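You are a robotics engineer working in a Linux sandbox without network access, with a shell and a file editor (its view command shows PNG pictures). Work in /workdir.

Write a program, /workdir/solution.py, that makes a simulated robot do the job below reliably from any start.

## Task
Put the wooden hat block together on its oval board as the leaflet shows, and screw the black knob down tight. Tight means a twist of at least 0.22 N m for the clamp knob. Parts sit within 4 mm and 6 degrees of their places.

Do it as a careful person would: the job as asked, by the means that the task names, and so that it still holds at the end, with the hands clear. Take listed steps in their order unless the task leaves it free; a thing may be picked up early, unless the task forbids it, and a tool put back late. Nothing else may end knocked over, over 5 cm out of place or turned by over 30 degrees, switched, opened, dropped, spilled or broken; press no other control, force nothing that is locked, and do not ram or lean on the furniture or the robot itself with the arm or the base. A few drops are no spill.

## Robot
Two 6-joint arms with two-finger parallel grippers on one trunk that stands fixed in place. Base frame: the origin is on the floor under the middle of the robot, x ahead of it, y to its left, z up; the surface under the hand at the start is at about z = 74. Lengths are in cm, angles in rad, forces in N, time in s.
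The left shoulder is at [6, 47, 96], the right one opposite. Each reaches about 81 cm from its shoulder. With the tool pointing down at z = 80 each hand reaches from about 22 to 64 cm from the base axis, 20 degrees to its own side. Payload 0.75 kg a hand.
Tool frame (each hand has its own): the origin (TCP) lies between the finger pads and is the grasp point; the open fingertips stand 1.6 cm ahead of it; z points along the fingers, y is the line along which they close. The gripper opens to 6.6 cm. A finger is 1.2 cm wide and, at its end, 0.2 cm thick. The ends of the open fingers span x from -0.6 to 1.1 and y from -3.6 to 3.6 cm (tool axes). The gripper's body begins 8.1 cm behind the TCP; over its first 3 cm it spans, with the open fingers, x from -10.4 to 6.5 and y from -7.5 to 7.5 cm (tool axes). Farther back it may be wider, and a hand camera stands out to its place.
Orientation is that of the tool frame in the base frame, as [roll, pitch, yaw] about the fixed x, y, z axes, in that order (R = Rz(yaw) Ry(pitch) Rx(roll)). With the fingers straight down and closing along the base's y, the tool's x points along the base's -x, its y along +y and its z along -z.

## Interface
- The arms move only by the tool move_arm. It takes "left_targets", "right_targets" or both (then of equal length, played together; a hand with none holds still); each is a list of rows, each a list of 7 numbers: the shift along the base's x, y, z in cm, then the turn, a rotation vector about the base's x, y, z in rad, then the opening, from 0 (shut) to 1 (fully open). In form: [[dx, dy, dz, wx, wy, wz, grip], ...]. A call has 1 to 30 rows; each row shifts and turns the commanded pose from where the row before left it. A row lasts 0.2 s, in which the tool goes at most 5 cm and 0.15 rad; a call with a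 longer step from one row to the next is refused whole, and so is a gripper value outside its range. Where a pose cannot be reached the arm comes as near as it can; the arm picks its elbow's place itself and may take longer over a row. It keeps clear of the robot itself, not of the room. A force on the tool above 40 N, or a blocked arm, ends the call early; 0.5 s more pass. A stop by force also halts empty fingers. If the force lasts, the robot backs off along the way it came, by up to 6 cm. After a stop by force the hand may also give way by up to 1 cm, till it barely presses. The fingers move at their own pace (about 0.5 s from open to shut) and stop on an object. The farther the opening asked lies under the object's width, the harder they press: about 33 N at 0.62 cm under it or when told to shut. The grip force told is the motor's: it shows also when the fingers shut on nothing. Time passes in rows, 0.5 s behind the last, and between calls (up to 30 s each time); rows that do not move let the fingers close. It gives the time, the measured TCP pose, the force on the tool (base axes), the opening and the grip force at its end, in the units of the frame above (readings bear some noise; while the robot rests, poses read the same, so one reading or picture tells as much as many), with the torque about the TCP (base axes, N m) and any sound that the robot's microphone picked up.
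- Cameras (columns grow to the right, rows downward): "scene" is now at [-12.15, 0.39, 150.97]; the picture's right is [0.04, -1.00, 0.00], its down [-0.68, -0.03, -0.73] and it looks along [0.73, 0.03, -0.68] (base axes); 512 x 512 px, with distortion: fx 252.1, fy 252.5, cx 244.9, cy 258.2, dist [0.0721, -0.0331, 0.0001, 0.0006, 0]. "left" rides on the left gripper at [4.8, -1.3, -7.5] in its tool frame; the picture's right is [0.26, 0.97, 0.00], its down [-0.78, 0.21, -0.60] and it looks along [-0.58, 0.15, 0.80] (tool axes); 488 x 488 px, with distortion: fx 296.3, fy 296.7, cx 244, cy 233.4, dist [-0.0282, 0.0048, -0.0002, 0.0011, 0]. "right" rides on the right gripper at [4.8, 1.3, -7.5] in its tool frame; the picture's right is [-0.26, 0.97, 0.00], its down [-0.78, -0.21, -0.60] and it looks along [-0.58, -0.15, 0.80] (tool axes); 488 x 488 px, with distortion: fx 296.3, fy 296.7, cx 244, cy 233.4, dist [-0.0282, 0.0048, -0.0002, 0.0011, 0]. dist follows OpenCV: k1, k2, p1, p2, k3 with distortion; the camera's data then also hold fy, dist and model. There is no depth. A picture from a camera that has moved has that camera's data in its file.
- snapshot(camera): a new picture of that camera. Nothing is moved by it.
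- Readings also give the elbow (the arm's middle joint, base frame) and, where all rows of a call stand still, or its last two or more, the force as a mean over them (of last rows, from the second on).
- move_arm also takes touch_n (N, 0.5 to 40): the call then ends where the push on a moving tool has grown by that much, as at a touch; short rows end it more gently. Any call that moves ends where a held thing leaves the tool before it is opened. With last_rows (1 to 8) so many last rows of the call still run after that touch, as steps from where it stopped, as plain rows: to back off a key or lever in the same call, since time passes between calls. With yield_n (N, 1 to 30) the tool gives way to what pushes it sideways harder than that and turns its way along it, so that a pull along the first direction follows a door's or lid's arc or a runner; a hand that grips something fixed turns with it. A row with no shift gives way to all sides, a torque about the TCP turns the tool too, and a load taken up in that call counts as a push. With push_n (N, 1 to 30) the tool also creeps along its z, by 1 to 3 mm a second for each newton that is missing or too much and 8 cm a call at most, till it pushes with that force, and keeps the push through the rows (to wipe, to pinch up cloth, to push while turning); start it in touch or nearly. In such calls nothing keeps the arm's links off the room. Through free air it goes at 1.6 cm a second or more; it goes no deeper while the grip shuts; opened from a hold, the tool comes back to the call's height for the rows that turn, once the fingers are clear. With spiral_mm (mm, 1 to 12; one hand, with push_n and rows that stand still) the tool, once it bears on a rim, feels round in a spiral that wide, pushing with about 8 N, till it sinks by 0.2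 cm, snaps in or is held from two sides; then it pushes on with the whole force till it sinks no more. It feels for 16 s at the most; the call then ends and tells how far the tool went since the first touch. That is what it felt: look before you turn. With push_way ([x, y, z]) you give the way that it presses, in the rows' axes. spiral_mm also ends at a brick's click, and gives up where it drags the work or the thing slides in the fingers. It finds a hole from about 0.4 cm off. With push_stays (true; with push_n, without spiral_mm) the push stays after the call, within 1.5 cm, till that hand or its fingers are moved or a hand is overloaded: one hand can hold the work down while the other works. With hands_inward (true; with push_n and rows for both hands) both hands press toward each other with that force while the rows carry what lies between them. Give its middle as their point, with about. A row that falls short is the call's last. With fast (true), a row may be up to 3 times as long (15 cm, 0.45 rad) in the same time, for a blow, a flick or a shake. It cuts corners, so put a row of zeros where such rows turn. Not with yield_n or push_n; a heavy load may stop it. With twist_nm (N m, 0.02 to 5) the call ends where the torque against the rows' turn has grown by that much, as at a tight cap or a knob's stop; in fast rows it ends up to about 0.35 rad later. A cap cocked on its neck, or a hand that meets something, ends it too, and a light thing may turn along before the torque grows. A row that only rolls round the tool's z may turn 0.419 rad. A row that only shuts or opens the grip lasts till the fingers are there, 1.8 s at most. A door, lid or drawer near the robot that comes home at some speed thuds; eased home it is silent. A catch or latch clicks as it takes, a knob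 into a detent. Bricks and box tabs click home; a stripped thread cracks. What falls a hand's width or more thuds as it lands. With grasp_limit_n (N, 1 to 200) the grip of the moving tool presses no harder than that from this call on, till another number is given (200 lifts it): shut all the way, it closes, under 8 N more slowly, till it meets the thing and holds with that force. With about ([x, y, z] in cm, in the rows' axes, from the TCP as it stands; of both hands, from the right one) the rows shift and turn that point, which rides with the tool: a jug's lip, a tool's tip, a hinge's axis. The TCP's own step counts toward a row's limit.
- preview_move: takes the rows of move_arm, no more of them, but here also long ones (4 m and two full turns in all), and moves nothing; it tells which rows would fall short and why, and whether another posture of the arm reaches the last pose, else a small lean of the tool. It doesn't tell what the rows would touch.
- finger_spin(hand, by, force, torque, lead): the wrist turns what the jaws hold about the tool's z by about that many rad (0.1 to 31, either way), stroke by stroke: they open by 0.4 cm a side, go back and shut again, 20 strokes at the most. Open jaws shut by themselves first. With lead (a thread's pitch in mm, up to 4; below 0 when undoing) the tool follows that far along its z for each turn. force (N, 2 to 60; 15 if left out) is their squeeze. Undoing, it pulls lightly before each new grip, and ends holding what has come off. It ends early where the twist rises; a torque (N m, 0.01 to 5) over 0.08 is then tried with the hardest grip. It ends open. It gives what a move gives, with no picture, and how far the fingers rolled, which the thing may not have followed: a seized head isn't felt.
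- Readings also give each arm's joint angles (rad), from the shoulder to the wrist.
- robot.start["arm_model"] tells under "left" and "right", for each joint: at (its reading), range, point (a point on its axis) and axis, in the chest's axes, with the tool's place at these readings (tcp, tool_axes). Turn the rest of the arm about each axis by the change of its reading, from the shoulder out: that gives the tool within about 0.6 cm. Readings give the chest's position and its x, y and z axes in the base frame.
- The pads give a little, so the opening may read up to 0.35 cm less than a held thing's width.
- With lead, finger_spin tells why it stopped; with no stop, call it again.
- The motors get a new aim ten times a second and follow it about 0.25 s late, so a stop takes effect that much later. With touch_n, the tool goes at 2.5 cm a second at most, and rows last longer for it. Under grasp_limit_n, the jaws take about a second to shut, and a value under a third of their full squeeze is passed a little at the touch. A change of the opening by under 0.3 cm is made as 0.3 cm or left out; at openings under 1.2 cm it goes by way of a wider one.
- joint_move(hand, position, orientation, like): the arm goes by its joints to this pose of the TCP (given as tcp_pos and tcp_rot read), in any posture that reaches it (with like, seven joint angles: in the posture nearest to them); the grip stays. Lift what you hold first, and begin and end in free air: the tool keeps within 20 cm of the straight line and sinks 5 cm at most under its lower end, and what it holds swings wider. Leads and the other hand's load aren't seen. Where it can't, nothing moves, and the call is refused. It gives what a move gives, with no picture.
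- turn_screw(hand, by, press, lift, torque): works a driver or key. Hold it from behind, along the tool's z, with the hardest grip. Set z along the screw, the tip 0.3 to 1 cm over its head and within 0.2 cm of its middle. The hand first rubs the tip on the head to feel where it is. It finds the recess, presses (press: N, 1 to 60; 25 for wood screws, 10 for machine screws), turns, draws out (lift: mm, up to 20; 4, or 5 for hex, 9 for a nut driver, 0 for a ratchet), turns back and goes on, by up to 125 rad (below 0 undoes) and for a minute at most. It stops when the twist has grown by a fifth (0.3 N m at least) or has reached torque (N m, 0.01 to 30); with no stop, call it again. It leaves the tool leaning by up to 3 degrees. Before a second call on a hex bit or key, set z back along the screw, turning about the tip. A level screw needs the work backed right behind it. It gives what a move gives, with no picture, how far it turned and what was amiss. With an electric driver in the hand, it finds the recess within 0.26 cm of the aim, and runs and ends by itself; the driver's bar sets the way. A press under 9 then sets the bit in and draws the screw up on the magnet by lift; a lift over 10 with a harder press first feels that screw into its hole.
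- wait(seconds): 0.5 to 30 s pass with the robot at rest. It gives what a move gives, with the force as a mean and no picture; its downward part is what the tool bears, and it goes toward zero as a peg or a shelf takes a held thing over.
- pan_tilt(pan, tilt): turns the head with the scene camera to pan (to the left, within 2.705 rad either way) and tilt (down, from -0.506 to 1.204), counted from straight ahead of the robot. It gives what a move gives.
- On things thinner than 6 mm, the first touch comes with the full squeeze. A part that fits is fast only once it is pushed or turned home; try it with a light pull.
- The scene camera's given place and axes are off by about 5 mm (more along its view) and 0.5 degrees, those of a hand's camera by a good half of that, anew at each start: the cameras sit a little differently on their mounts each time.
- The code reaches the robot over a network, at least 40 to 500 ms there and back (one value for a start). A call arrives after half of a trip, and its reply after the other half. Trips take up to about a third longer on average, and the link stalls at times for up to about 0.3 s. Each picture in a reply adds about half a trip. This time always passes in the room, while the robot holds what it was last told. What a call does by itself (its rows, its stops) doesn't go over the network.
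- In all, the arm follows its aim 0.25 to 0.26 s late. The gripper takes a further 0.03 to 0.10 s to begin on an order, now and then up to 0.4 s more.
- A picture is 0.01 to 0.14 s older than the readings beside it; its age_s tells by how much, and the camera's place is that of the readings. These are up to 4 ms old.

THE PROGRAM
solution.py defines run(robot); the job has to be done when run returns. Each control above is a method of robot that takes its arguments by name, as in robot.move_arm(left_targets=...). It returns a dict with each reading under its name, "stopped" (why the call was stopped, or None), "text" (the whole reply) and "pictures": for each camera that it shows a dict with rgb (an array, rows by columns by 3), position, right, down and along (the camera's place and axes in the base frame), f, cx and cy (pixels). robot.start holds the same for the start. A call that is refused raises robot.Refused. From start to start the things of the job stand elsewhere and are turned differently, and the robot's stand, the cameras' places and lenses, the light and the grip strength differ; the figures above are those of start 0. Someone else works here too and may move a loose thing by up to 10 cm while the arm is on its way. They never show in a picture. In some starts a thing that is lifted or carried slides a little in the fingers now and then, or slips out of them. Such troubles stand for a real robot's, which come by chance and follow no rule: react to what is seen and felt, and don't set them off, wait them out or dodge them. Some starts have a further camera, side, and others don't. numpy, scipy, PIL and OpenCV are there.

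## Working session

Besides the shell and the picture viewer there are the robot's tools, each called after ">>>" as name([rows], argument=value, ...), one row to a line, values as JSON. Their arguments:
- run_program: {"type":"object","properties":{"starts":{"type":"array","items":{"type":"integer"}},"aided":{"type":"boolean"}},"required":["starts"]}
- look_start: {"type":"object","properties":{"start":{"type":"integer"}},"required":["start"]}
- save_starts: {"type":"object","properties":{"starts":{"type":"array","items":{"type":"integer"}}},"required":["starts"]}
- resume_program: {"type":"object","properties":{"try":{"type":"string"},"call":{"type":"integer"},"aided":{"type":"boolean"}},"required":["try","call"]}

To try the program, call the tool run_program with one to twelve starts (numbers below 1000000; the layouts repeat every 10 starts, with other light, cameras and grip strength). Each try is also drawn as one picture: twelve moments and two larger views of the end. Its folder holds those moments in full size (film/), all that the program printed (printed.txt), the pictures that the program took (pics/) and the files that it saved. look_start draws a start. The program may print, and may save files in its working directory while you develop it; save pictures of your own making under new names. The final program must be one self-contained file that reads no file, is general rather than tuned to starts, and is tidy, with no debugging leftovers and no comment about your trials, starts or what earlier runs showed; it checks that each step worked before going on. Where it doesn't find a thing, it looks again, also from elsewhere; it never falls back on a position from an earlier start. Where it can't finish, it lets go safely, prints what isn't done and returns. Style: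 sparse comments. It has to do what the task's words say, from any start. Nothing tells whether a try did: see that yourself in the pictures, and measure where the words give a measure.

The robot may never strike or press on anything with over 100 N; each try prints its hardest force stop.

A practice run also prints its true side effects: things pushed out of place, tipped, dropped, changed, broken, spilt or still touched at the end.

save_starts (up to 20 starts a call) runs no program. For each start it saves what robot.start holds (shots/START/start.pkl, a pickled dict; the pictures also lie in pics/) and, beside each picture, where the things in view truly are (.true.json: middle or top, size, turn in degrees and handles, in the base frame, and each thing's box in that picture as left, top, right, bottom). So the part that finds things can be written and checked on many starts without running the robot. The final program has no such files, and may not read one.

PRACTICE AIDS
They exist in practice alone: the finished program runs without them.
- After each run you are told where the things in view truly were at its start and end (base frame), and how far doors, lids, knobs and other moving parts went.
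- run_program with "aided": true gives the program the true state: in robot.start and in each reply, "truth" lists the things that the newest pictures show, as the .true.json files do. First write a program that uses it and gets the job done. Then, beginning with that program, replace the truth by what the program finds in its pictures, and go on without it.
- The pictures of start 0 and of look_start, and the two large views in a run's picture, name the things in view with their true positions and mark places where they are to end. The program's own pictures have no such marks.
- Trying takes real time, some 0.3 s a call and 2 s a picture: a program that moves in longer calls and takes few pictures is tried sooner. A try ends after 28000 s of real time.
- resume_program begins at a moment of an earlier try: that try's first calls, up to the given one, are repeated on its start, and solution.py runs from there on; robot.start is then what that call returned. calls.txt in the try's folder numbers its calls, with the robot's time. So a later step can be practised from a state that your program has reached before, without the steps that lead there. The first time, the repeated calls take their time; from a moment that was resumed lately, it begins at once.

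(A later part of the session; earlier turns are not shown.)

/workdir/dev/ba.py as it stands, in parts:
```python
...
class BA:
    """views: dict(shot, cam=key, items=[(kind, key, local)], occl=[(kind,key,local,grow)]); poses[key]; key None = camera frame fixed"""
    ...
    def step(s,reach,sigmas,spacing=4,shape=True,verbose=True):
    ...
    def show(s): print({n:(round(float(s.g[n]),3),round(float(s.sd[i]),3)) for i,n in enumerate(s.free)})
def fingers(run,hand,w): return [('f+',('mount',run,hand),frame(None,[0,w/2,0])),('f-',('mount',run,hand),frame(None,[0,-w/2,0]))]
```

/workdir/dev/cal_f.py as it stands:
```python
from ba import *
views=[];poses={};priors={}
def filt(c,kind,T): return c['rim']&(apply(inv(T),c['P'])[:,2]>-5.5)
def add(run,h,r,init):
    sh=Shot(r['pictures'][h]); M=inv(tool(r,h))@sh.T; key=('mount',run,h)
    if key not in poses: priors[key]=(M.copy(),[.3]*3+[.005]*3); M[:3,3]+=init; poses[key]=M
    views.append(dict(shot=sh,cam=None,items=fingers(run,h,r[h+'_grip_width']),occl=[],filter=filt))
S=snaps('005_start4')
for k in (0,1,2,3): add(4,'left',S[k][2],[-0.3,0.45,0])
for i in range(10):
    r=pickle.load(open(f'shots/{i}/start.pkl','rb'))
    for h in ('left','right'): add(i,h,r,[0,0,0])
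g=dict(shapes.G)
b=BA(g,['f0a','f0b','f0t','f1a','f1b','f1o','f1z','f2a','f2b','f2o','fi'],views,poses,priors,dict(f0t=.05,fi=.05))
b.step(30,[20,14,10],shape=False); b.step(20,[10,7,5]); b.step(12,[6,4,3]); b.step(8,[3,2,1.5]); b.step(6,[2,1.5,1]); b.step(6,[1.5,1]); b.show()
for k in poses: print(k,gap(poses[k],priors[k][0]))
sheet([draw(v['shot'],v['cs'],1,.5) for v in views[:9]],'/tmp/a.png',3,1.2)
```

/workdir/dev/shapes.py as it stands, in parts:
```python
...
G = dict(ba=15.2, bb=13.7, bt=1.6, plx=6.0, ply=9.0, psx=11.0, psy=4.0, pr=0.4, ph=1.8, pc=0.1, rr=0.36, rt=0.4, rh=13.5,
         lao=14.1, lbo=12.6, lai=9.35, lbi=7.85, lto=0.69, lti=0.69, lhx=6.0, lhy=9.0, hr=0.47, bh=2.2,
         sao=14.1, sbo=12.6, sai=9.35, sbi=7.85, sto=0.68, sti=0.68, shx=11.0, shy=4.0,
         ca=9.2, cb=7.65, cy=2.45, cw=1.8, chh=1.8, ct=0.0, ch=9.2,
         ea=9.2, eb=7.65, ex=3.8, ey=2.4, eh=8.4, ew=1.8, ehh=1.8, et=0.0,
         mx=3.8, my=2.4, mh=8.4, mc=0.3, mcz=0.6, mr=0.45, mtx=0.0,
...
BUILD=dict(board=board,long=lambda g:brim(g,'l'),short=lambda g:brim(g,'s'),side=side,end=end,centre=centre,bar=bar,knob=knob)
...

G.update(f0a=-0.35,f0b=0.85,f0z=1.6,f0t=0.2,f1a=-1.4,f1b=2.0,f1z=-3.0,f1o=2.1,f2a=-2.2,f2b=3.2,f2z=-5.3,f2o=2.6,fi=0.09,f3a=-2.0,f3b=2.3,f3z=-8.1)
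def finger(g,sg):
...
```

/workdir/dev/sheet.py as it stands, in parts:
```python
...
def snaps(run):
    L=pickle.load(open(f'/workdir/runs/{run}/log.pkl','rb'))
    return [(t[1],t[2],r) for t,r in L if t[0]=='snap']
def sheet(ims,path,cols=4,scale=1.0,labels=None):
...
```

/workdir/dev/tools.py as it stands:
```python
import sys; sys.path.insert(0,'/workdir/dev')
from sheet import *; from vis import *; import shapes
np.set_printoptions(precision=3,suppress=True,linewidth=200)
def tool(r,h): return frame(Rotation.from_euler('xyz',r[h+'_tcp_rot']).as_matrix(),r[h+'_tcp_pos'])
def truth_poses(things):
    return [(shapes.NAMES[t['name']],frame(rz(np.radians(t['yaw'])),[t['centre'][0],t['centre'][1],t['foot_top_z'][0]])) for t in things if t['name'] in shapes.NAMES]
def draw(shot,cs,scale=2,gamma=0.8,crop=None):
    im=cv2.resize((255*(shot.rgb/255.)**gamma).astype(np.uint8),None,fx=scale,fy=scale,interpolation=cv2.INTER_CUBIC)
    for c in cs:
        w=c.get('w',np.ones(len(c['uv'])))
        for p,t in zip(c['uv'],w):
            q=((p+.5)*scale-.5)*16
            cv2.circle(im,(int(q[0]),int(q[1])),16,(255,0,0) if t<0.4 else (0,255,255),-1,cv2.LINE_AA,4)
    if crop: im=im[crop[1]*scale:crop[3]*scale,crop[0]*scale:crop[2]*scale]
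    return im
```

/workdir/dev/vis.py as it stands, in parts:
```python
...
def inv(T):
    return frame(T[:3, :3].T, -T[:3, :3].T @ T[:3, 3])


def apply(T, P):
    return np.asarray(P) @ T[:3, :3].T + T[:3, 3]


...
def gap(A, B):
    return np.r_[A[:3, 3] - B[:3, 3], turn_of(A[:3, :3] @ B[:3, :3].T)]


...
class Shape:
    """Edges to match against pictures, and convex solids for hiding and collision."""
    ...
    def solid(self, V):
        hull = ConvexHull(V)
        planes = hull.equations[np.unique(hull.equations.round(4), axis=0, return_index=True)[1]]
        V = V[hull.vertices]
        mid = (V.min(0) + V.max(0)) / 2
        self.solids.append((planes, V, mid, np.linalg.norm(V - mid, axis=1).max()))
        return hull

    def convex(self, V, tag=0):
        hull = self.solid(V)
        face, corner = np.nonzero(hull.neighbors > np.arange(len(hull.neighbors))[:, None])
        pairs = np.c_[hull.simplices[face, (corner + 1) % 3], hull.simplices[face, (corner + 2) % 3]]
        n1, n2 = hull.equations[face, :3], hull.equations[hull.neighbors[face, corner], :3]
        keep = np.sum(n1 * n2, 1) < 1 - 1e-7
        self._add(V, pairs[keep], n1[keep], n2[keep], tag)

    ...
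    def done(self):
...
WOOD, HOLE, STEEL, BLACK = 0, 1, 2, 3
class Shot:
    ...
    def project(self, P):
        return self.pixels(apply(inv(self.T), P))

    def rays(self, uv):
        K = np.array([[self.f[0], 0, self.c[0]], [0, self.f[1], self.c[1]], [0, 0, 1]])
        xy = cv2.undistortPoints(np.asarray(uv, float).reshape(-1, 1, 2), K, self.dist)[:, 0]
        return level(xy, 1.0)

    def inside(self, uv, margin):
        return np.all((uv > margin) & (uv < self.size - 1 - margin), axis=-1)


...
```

View /tmp/a.png

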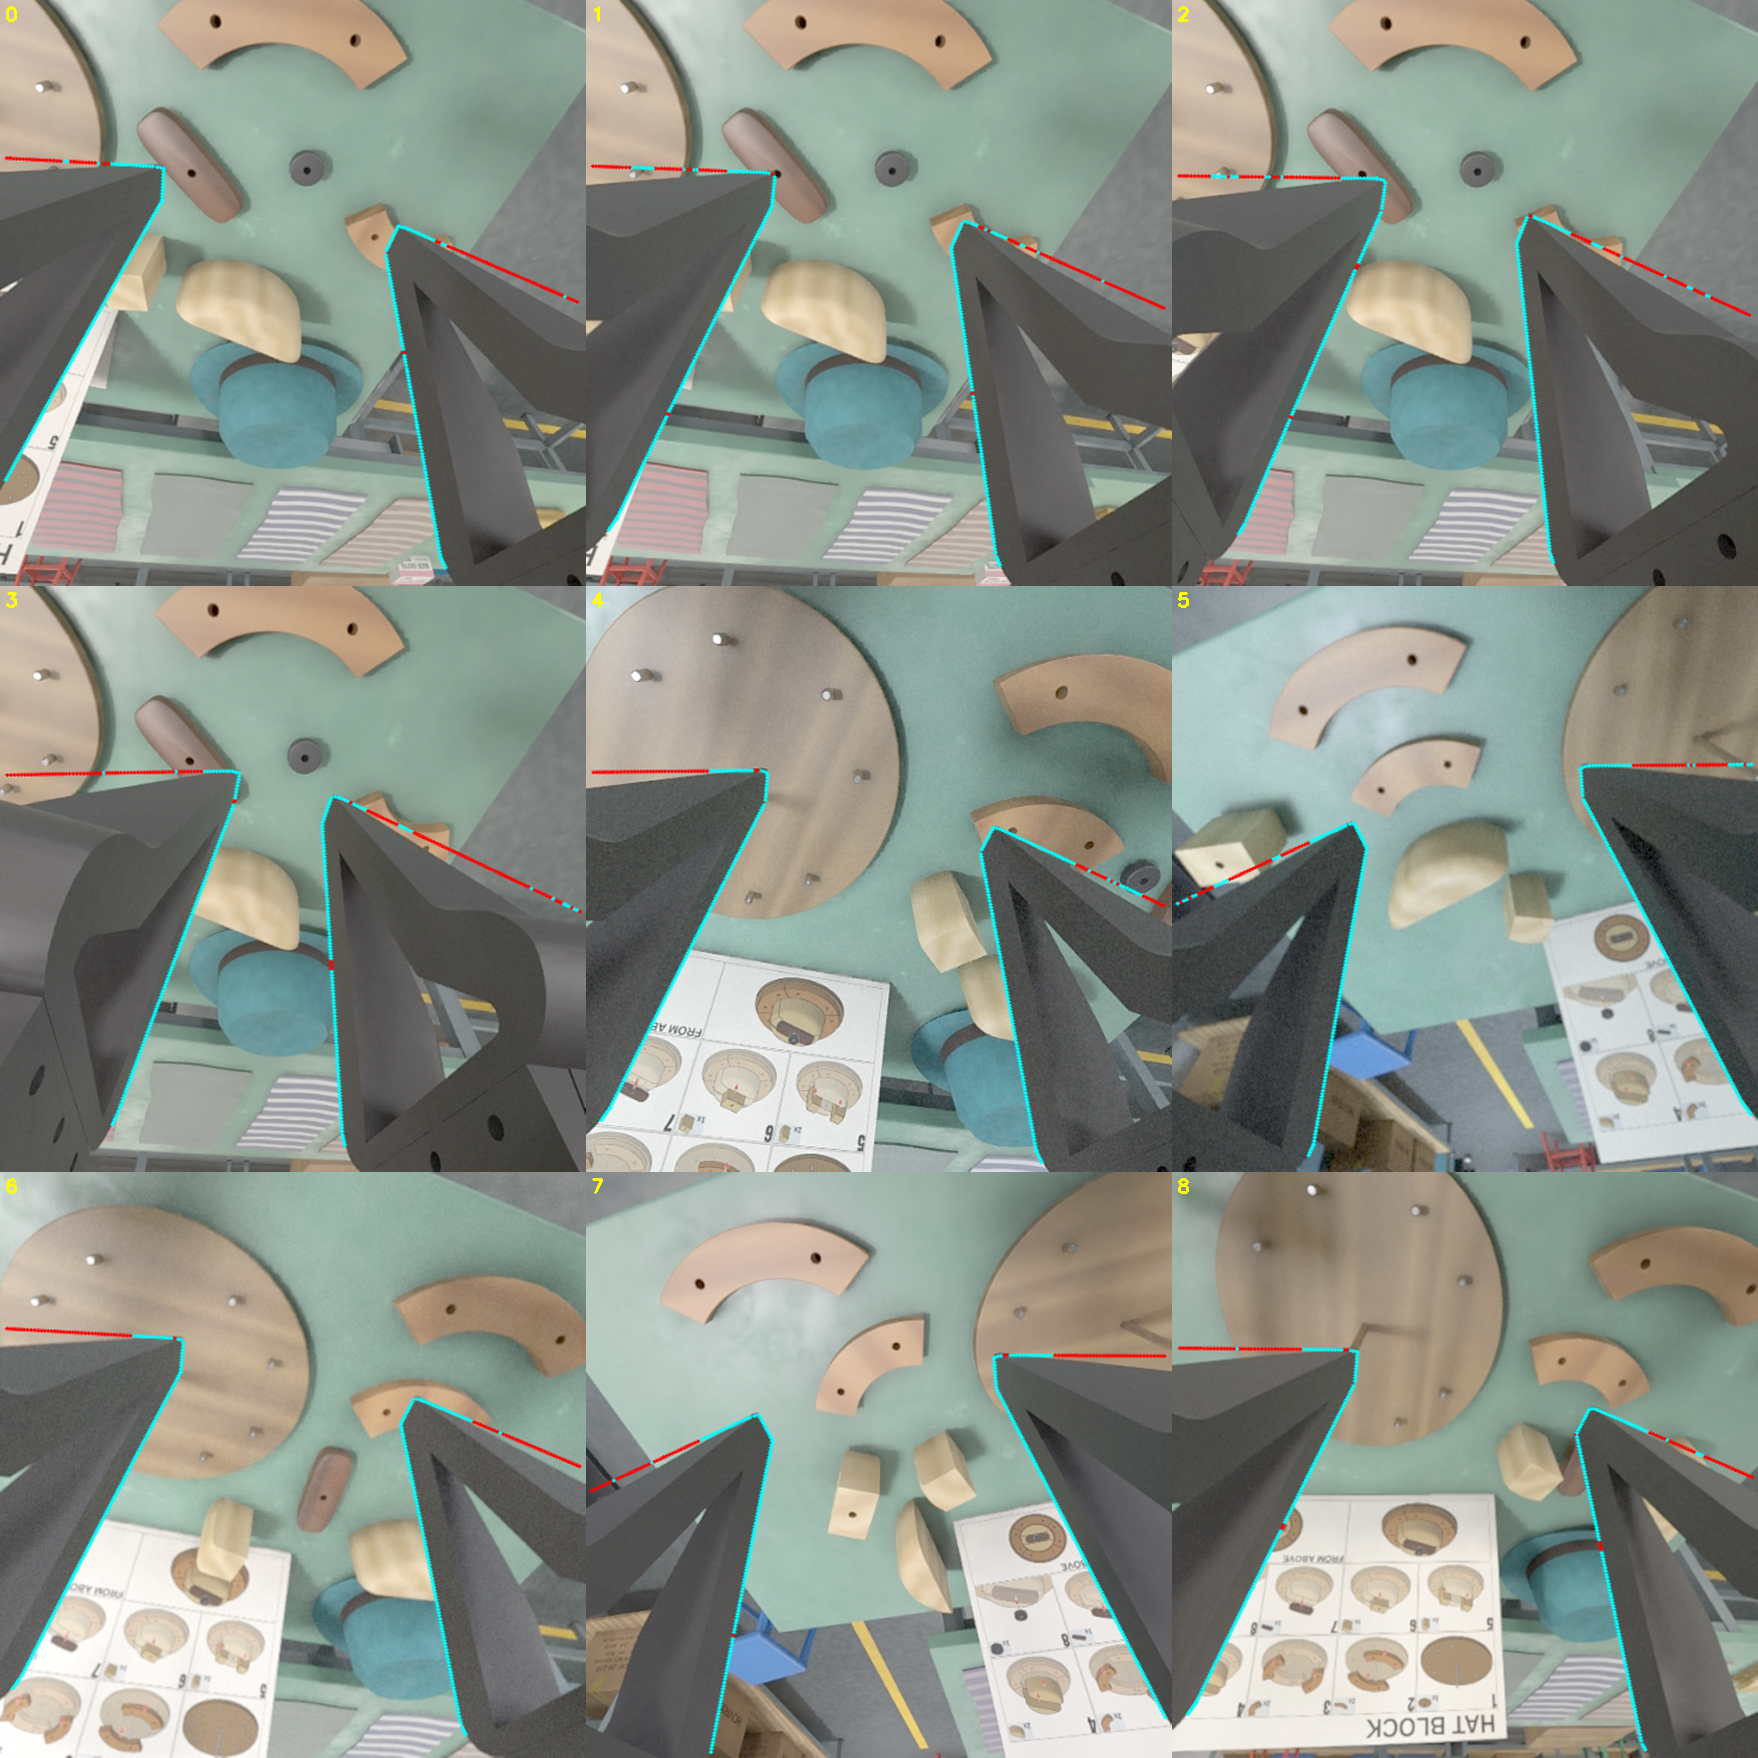

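```bash
cd /workdir; python3 - <<'EOF'
s=open('dev/shapes.py').read()
s=s[:s.index("G.update(f0a")]
s+='''
G.update(f0a=-0.19,f0b=0.77,f0z=1.6,f0t=0.03,f1a=-1.95,f1b=1.85,f1z=-3.5,f1o=2.3,fi=0.096)
def finger(g,sg):
    s=Shape()
    def ring(z,a,b,o): return [(x,sg*y,z) for x in (a,b) for y in ((g['f0z']-z)*g['fi'],o)]
    mid=ring(g['f1z'],g['f1a'],g['f1b'],g['f1o'])
    s.convex(np.array(ring(g['f0z'],g['f0a'],g['f0b'],g['f0t'])+mid),BLACK)
    s.solid(np.array(mid+ring(-4.6,-2.4,3.0,2.8)+ring(-5.8,-2.7,3.2,3.0)+ring(-8.1,-2.2,2.4,3.0)))
    return s.done()
BUILD.update({'f+':lambda g:finger(g,1),'f-':lambda g:finger(g,-1)})
'''
open('dev/shapes.py','w').write(s)
s=open('dev/cal_f.py').read()
s=s.replace("['f0a','f0b','f0t','f1a','f1b','f1o','f1z','f2a','f2b','f2o','fi']","['f0a','f0b','f0t','f1a','f1b','f1o','fi']").replace(">-5.5",">-3.3").replace("for k in poses: print","for k in list(poses)[:8]: print").replace("views[:9]],'/tmp/a.png',3,1.2","views[:6]],'/tmp/a.png',3,1")
open('dev/cal_f.py','w').write(s)
EOF
python3 dev/cal_f.py
```

```text
n 6209 inl 0.999 rms 1.501
n 6159 inl 1.0 rms 0.607
n 6259 inl 1.0 rms 0.352
n 6276 inl 0.997 rms 0.232
n 6268 inl 0.992 rms 0.181
n 6277 inl 0.994 rms 0.176
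{'f0a': (-0.119, 0.066), 'f0b': (0.879, 0.066), 'f0t': (0.158, 0.018), 'f1a': (-1.936, 0.068), 'f1b': (1.9, 0.067), 'f1o': (2.38, 0.05), 'fi': (0.097, 0.002)}
('mount', 4, 'left') [-0.131  0.402  0.026 -0.006  0.001 -0.004]
('mount', 0, 'left') [ 0.232 -0.026 -0.091  0.001  0.003 -0.003]
('mount', 0, 'right') [ 0.236 -0.098 -0.102 -0.002  0.001  0.002]
('mount', 1, 'left') [-0.129  0.01  -0.105  0.002 -0.004  0.   ]
('mount', 1, 'right') [0.105 0.015 0.292 0.001 0.003 0.001]
('mount', 2, 'left') [-0.013 -0.207  0.109 -0.004  0.002  0.003]
('mount', 2, 'right') [ 0.189 -0.141 -0.113  0.    -0.     0.001]
('mount', 3, 'left') [-0.106 -0.235 -0.112  0.001 -0.003 -0.006]
```

View /tmp/a.png

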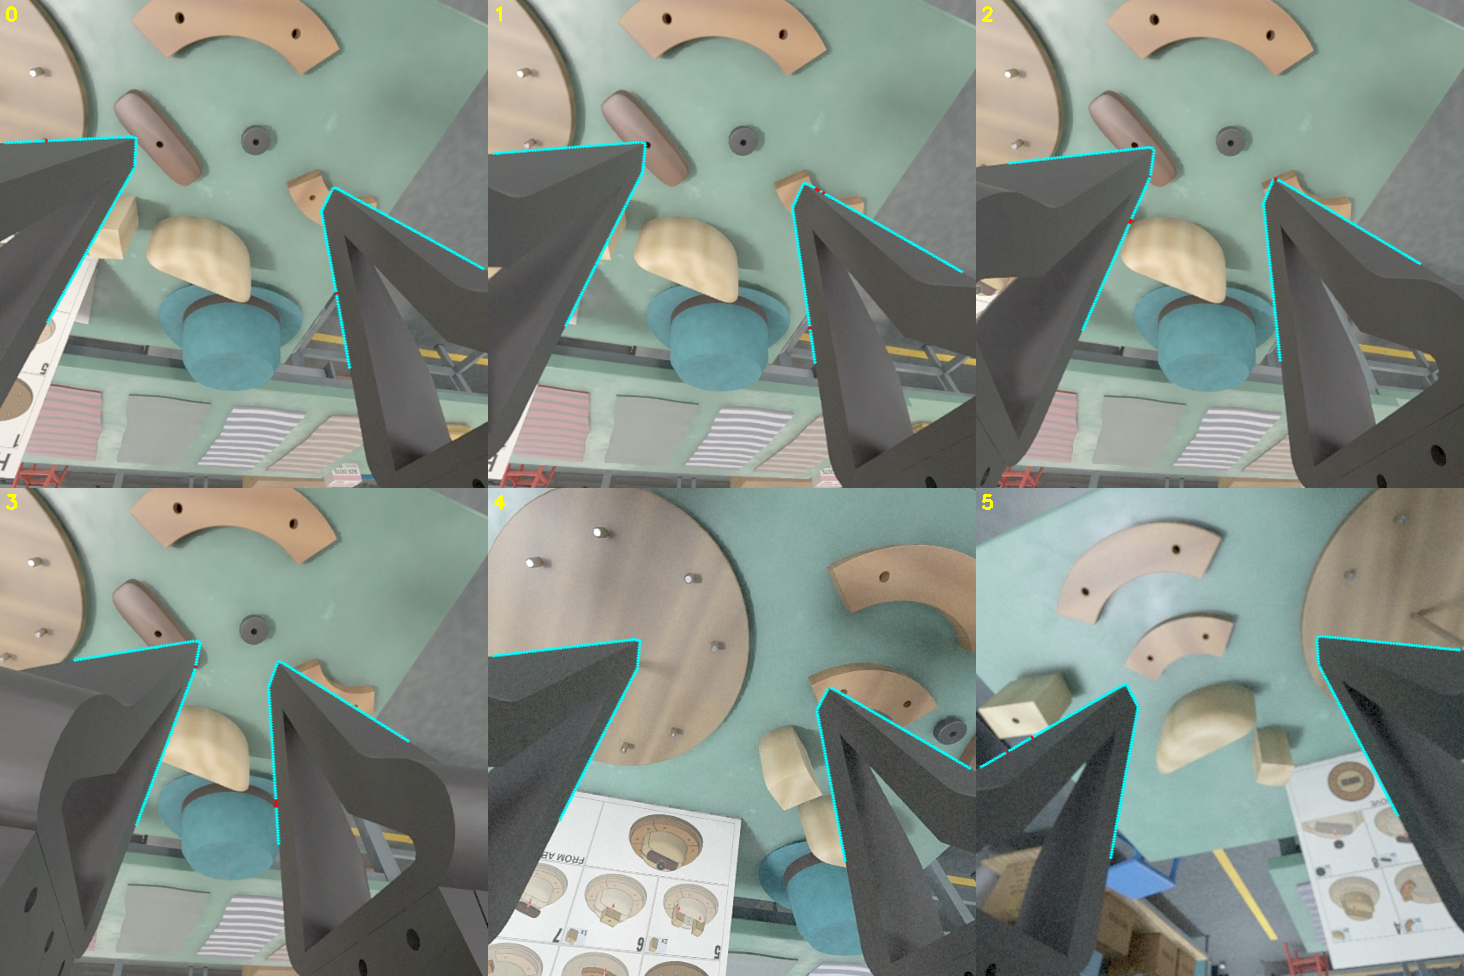

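```bash
cd /workdir; sed -i "s/^G.update(f0a=.*/G.update(f0a=-0.12,f0b=0.88,f0z=1.6,f0t=0.16,f1a=-1.936,f1b=1.9,f1z=-3.5,f1o=2.38,fi=0.097)/" dev/shapes.py
cat > dev/cal_p.py <<'EOF'
from ba import *
def load(runs):
    views=[];poses={};priors={}
    for run in runs:
        L=pickle.load(open(f'runs/{run}/log.pkl','rb')); r0=L[0][1]
        fv=[];fp={};fq={}
        for h in ('left','right'):
            sh=Shot(r0['pictures'][h]); M=inv(tool(r0,h))@sh.T; key=('mount',run,h); fp[key]=M; fq[key]=(M.copy(),[.3]*3+[.005]*3)
            fv.append(dict(shot=sh,cam=None,items=fingers(run,h,r0[h+'_grip_width']),occl=[],filter=lambda c,k,T:c['rim']&(apply(inv(T),c['P'])[:,2]>-3.3)))
        b=BA(dict(shapes.G),[],fv,fp,fq)
        for a in ((30,[20,14,10]),(20,[10,7,5]),(8,[3,2,1.5]),(6,[1.5,1])): b.step(*a,verbose=False)
        for k in fp: poses[k]=fp[k]; priors[k]=(fp[k].copy(),[1e-4]*6)
        objs=truth_poses(r0['truth'])
        for i,(kind,T) in enumerate(objs): poses[('obj',run,i)]=T; priors[('obj',run,i)]=(T.copy(),[.06,.06,1e-4,1e-5,1e-5,.006])
        for k,(c,t,r) in enumerate(snaps(run)):
            if c=='scene' or t in('gripper','finger'): continue
            sh=Shot(r['pictures'][c]); key=('cam',run,k); T=tool(r,c)@fp[('mount',run,c)]
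            poses[key]=T; priors[key]=(T.copy(),[.7]*3+[.05]*3)
            items=[(kind,('obj',run,i),np.eye(4)) for i,(kind,O) in enumerate(objs) if np.linalg.norm(O[:3,3]-T[:3,3])<48 and sh.inside(sh.project(apply(O,shapes.BUILD[kind](shapes.G).V[::7] if 0 else np.array([[0,0,1.],[5,0,1],[-5,0,1],[0,5,1],[0,-5,1]]))),0).any()]
            views.append(dict(shot=sh,cam=key,items=items,occl=[(a,b_,l,0.15) for a,b_,l in fingers(run,c,r[c+'_grip_width'])],tag=t,hand=c,run=run,r=r,k=k))
    return views,poses,priors
if __name__=='__main__':
    views,poses,priors=load(['004_start0','005_start4'])
    keep={k:v for k,v in priors.items()}
    for k in priors:
        if k[0]=='obj': priors[k]=(priors[k][0],[1e-4]*6)
    for v in views: v['filter']=lambda c,k,T:c['rim']&(c['tag']==WOOD)
    b=BA(dict(shapes.G),[],views,poses,priors)
    for a in ((40,[30,20,14]),(25,[14,10,7]),(15,[7,5,4]),(8,[4,3,2])): b.step(*a,spacing=7)
    pickle.dump(poses,open('/tmp/poses.pkl','wb'))
    for v in views[::4]: print(v['run'],v['k'],v['hand'],v['tag'],gap(poses[v['cam']],priors[v['cam']][0])*[1,1,1,57.3,57.3,57.3],np.concatenate([c['w'] for c in v['cs']]).mean().round(2))
    v=views[1]; sh=v['shot']; T=inv(poses[('obj','004_start0',0)])@poses[v['cam']]
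    uv=np.array([(310,217),(812,241),(155,409),(957,446),(374,776),(709,796)])/3+[60,0]-1/3
    d=sh.rays(uv)@T[:3,:3].T; print(T[:3,3]+d*((3.4-T[2,3])/d[:,2])[:,None])
    sheet([draw(v['shot'],v['cs'],1) for v in views[1::8]],'/tmp/a.png',4,1)
EOF
time python3 dev/cal_p.py
```

```text
n 13534 inl 0.971 rms 3.95
n 13487 inl 0.987 rms 1.924
n 13523 inl 0.973 rms 1.26
n 13517 inl 0.945 rms 0.944
004_start0 0 left board [ 0.266  0.726  0.194 -1.112  2.513  1.101] 0.77
004_start0 4 left board [ 0.112  0.637  0.108 -0.139  2.524  1.311] 0.79
004_start0 8 left knob [ 0.239  0.589 -0.129 -4.292  1.619  2.685] 0.76
004_start0 12 left bar [ 0.274 -0.183 -0.754 -4.634 -0.203  1.716] 0.68
004_start0 16 left bar [-0.811  1.559  0.057 -4.9   -1.192  2.268] 0.77
004_start0 20 right long [-0.261  0.414  0.113  2.013 -1.267 -2.648] 0.67
004_start0 24 right long [-0.249 -0.036  0.282  1.605  0.708 -2.926] 0.71
004_start0 28 right long [-0.406 -0.432 -0.018 -0.871 -0.338 -3.616] 0.77
004_start0 32 right short [-0.233  0.125 -0.037  0.94  -1.067 -3.523] 0.68
004_start0 36 right short [-0.586  0.18  -0.168  0.844 -1.303 -3.479] 0.69
004_start0 40 right centre [-0.016 -0.14   0.214  0.034 -1.239 -3.566] 0.76
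004_start0 44 right centre [ 0.169  0.521 -0.038 -0.874 -0.649 -3.912] 0.7
004_start0 48 right centre [-0.433  0.046  0.019  0.585 -1.632 -3.271] 0.75
004_start0 52 right side [-0.691 -0.278  0.706  1.1   -2.307 -3.521] 0.65
004_start0 56 right side [-0.367  0.632  0.135  2.332 -0.431 -2.608] 0.64
004_start0 60 right side [-0.552 -0.216  0.104  0.041  0.637 -3.799] 0.72
005_start4 19 left board [0.373 0.653 0.091 2.408 0.213 0.373] 0.77
005_start4 23 left board [-0.315  0.883 -0.414  1.89  -1.132  1.585] 0.79
005_start4 27 left board [ 0.454  0.151  0.093  2.057 -1.1    2.314] 0.79
005_start4 31 right board [-0.296  0.223  0.047 -3.099  0.019  1.806] 0.79
005_start4 35 right board [ 0.265 -0.382 -0.253 -3.915 -2.043  3.652] 0.78
005_start4 39 left end [-0.14  -0.355  0.313  2.752  0.797  1.917] 0.71
005_start4 43 right end [ 0.312  0.243  0.272 -3.791  0.555  3.312] 0.77
[[  5.877  -8.715   3.4  ]
 [ -5.87   -8.693   3.4  ]
 [ 10.636  -3.979   3.4  ]
 [-10.614  -4.058   3.4  ]
 [  5.765   8.553   3.4  ]
 [ -5.862   8.593   3.4  ]]
real	0m4.359s
user	0m4.498s
sys	0m0.441s
```

View /tmp/a.png

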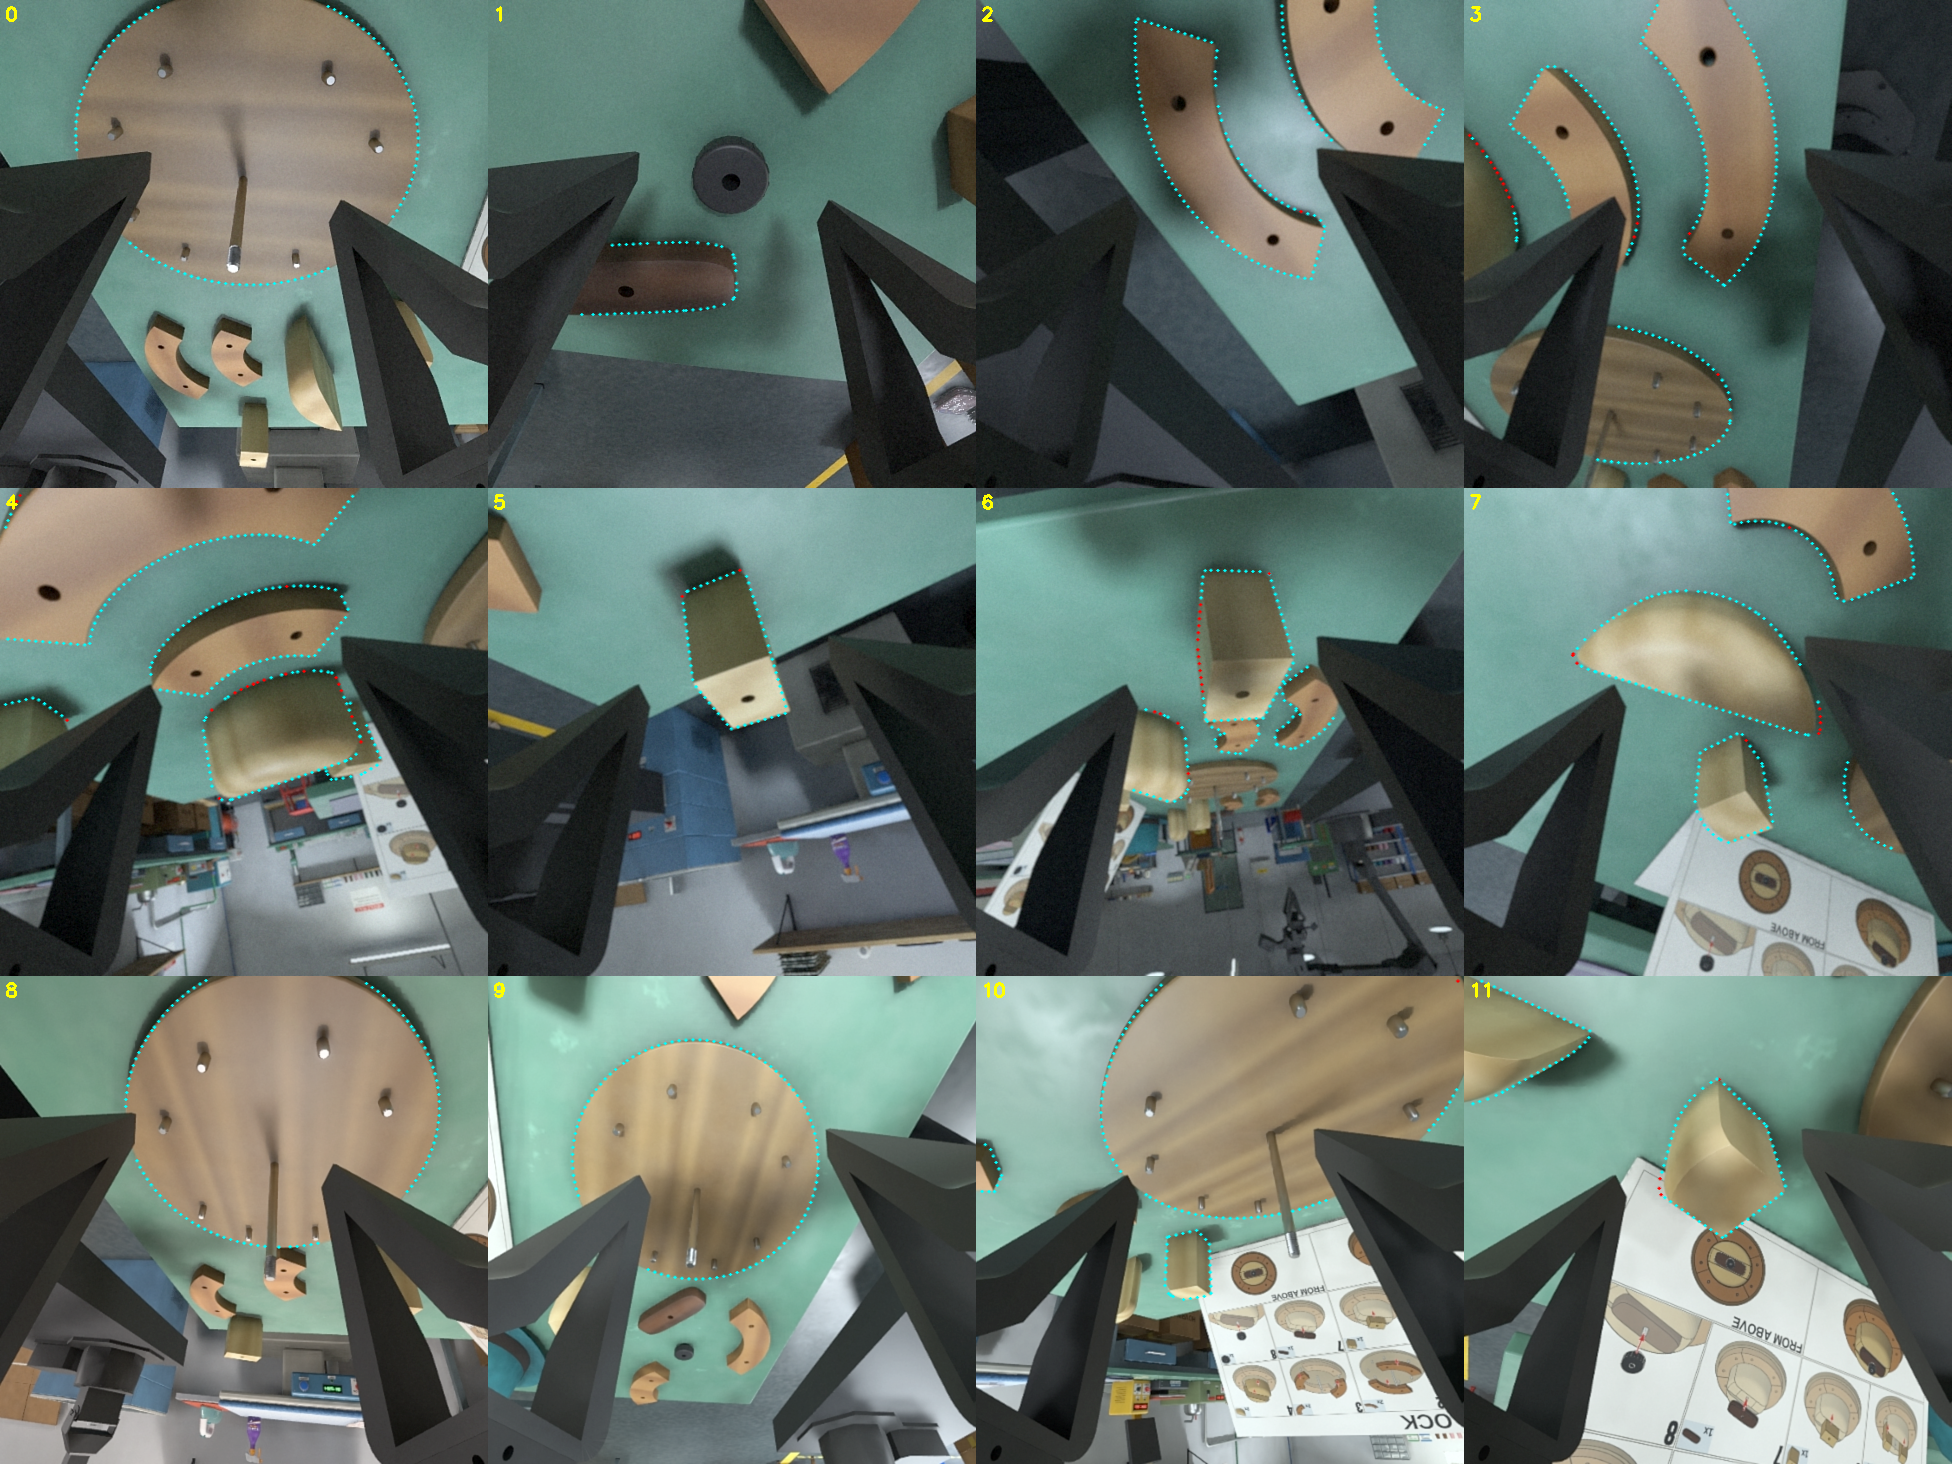

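```bash
cd /workdir; cat > dev/cal_p2.py <<'EOF'
from cal_p import *
import json
views,poses,priors=load(['004_start0','005_start4'])
poses.update(pickle.load(open('/tmp/poses.pkl','rb')))
for k in priors:
    if k[0]=='obj' and k[2]>0: priors[k]=(priors[k][0],[.12,.12,1e-4,1e-5,1e-5,.006])
g=dict(shapes.G); g.update(plx=5.85,ply=8.7,psx=10.65,psy=4.02,lhx=5.85,lhy=8.7,shx=10.65,shy=4.02,ct=0.3,et=0.3)
free=[k for k in g if k[0]!='f' and k not in('ba','bb','rh','bh','ch','eh','mh','dh','kh','mx','my')]
def extra(g):
    out=[]
    for k,sz in (('long',(21.7,7.5)),('short',(6.7,15.7)),('side',(17.3,5.2)),('end',(5.4,4.8)),('bar',(13.2,4.7)),('knob',(3.6,3.6))):
        V=shapes.BUILD[k](g).V; out+=list((np.ptp(V,axis=0)[:2]-sz)/0.04)
    return out
b=BA(g,free,views,poses,priors,dict(pc=.05,mc=.2,mcz=.3,kc=.1,dn=2,dm=2),extra)
for a in ((8,[4,3]),(8,[3,2]),(6,[2,1.5]),(5,[1.5,1]),(5,[1.2,1]),(5,[1,.8]),(5,[1,.8])): b.step(*a,spacing=4)
b.show(); print(np.array(extra(b.g))*.04)
json.dump({k:round(float(v),4) for k,v in b.g.items()},open('dev/g.json','w'))
pickle.dump(poses,open('/tmp/poses2.pkl','wb'))
from collections import defaultdict
st=defaultdict(list)
for v in views:
    for c in v['cs']:
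        for tag in set(c['tag']):
            m=c['tag']==tag; st[c['kind'],int(tag)].append(np.c_[c['w'],c['res']][m])
for k,a in st.items():
    a=np.vstack(a); print(k,len(a),'inl',(a[:,0]>.4).mean().round(2),'rms',np.sqrt((a[:,0]*a[:,1]**2).sum()/a[:,0].sum()).round(2))
sel=[(7,(150,60,330,240)),(12,(90,40,380,220)),(14,(160,0,340,230)),(41,(150,70,330,250)),(45,(150,70,330,250)),(54,(180,0,360,260)),(58,(110,60,360,240)),(85,(150,60,330,260))]
sheet([draw(views[i]['shot'],views[i]['cs'],3,.7,cr) for i,cr in sel],'/tmp/a.png',3,0.75)
EOF
time python3 dev/cal_p2.py
```

```text
n 43587 inl 0.97 rms 0.819
n 42436 inl 0.962 rms 0.644
n 42860 inl 0.954 rms 0.569
n 42990 inl 0.933 rms 0.49
n 43012 inl 0.933 rms 0.483
n 43028 inl 0.917 rms 0.443
n 43038 inl 0.916 rms 0.441
{'bt': (1.607, 0.006), 'plx': (5.929, 0.004), 'ply': (8.724, 0.004), 'psx': (10.689, 0.004), 'psy': (4.023, 0.004), 'pr': (0.377, 0.003), 'ph': (1.592, 0.008), 'pc': (0.107, 0.004), 'rr': (0.385, 0.003), 'rt': (0.362, 0.004), 'lao': (14.078, 0.031), 'lbo': (12.649, 0.064), 'lai': (9.419, 0.032), 'lbi': (7.962, 0.063), 'lto': (0.691, 0.002), 'lti': (0.696, 0.004), 'lhx': (5.923, 0.006), 'lhy': (8.845, 0.063), 'hr': (0.453, 0.002), 'sao': (14.104, 0.072), 'sbo': (12.568, 0.031), 'sai': (9.36, 0.072), 'sbi': (7.878, 0.03), 'sto': (0.676, 0.002), 'sti': (0.673, 0.003), 'shx': (10.73, 0.072), 'shy': (4.029, 0.005), 'ca': (9.165, 0.017), 'cb': (7.628, 0.048), 'cy': (2.394, 0.047), 'cw': (2.346, 0.036), 'chh': (2.564, 0.039), 'ct': (0.144, 0.01), 'ea': (9.226, 0.064), 'eb': (7.85, 0.072), 'ex': (3.85, 0.064), 'ey': (2.409, 0.003), 'ew': (2.108, 0.048), 'ehh': (2.803, 0.076), 'et': (0.19, 0.019), 'mc': (0.391, 0.014), 'mcz': (1.351, 0.068), 'mr': (0.476, 0.007), 'mtx': (0.017, 0.011), 'da': (6.529, 0.008), 'db':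 (2.241, 0.004), 'dn': (4.149, 0.033), 'dw': (1.828, 0.006), 'dr': (0.474, 0.004), 'dm': (2.5, 2.0), 'kr': (1.804, 0.003), 'kc': (0.12, 0.004), 'khr': (0.423, 0.005)}
[ 0.002  0.046  0.083  0.035  0.105  0.034 -0.024  0.018 -0.161 -0.225  0.008  0.008]
('board', 0) 6444 inl 0.95 rms 0.43
('board', 2) 7099 inl 0.91 rms 0.5
('short', 0) 6482 inl 0.95 rms 0.3
('short', 1) 1035 inl 1.0 rms 0.32
('end', 0) 4383 inl 0.92 rms 0.39
('long', 0) 5342 inl 0.94 rms 0.44
('long', 1) 680 inl 1.0 rms 0.41
('side', 0) 4265 inl 0.85 rms 0.44
('bar', 0) 2369 inl 0.9 rms 0.62
('bar', 1) 277 inl 0.96 rms 0.43
('knob', 1) 171 inl 0.89 rms 0.41
('knob', 3) 1696 inl 0.7 rms 0.68
('centre', 0) 2557 inl 0.87 rms 0.4
('centre', 1) 238 inl 0.98 rms 0.32
real	0m12.469s
user	0m13.521s
sys	0m0.418s
```

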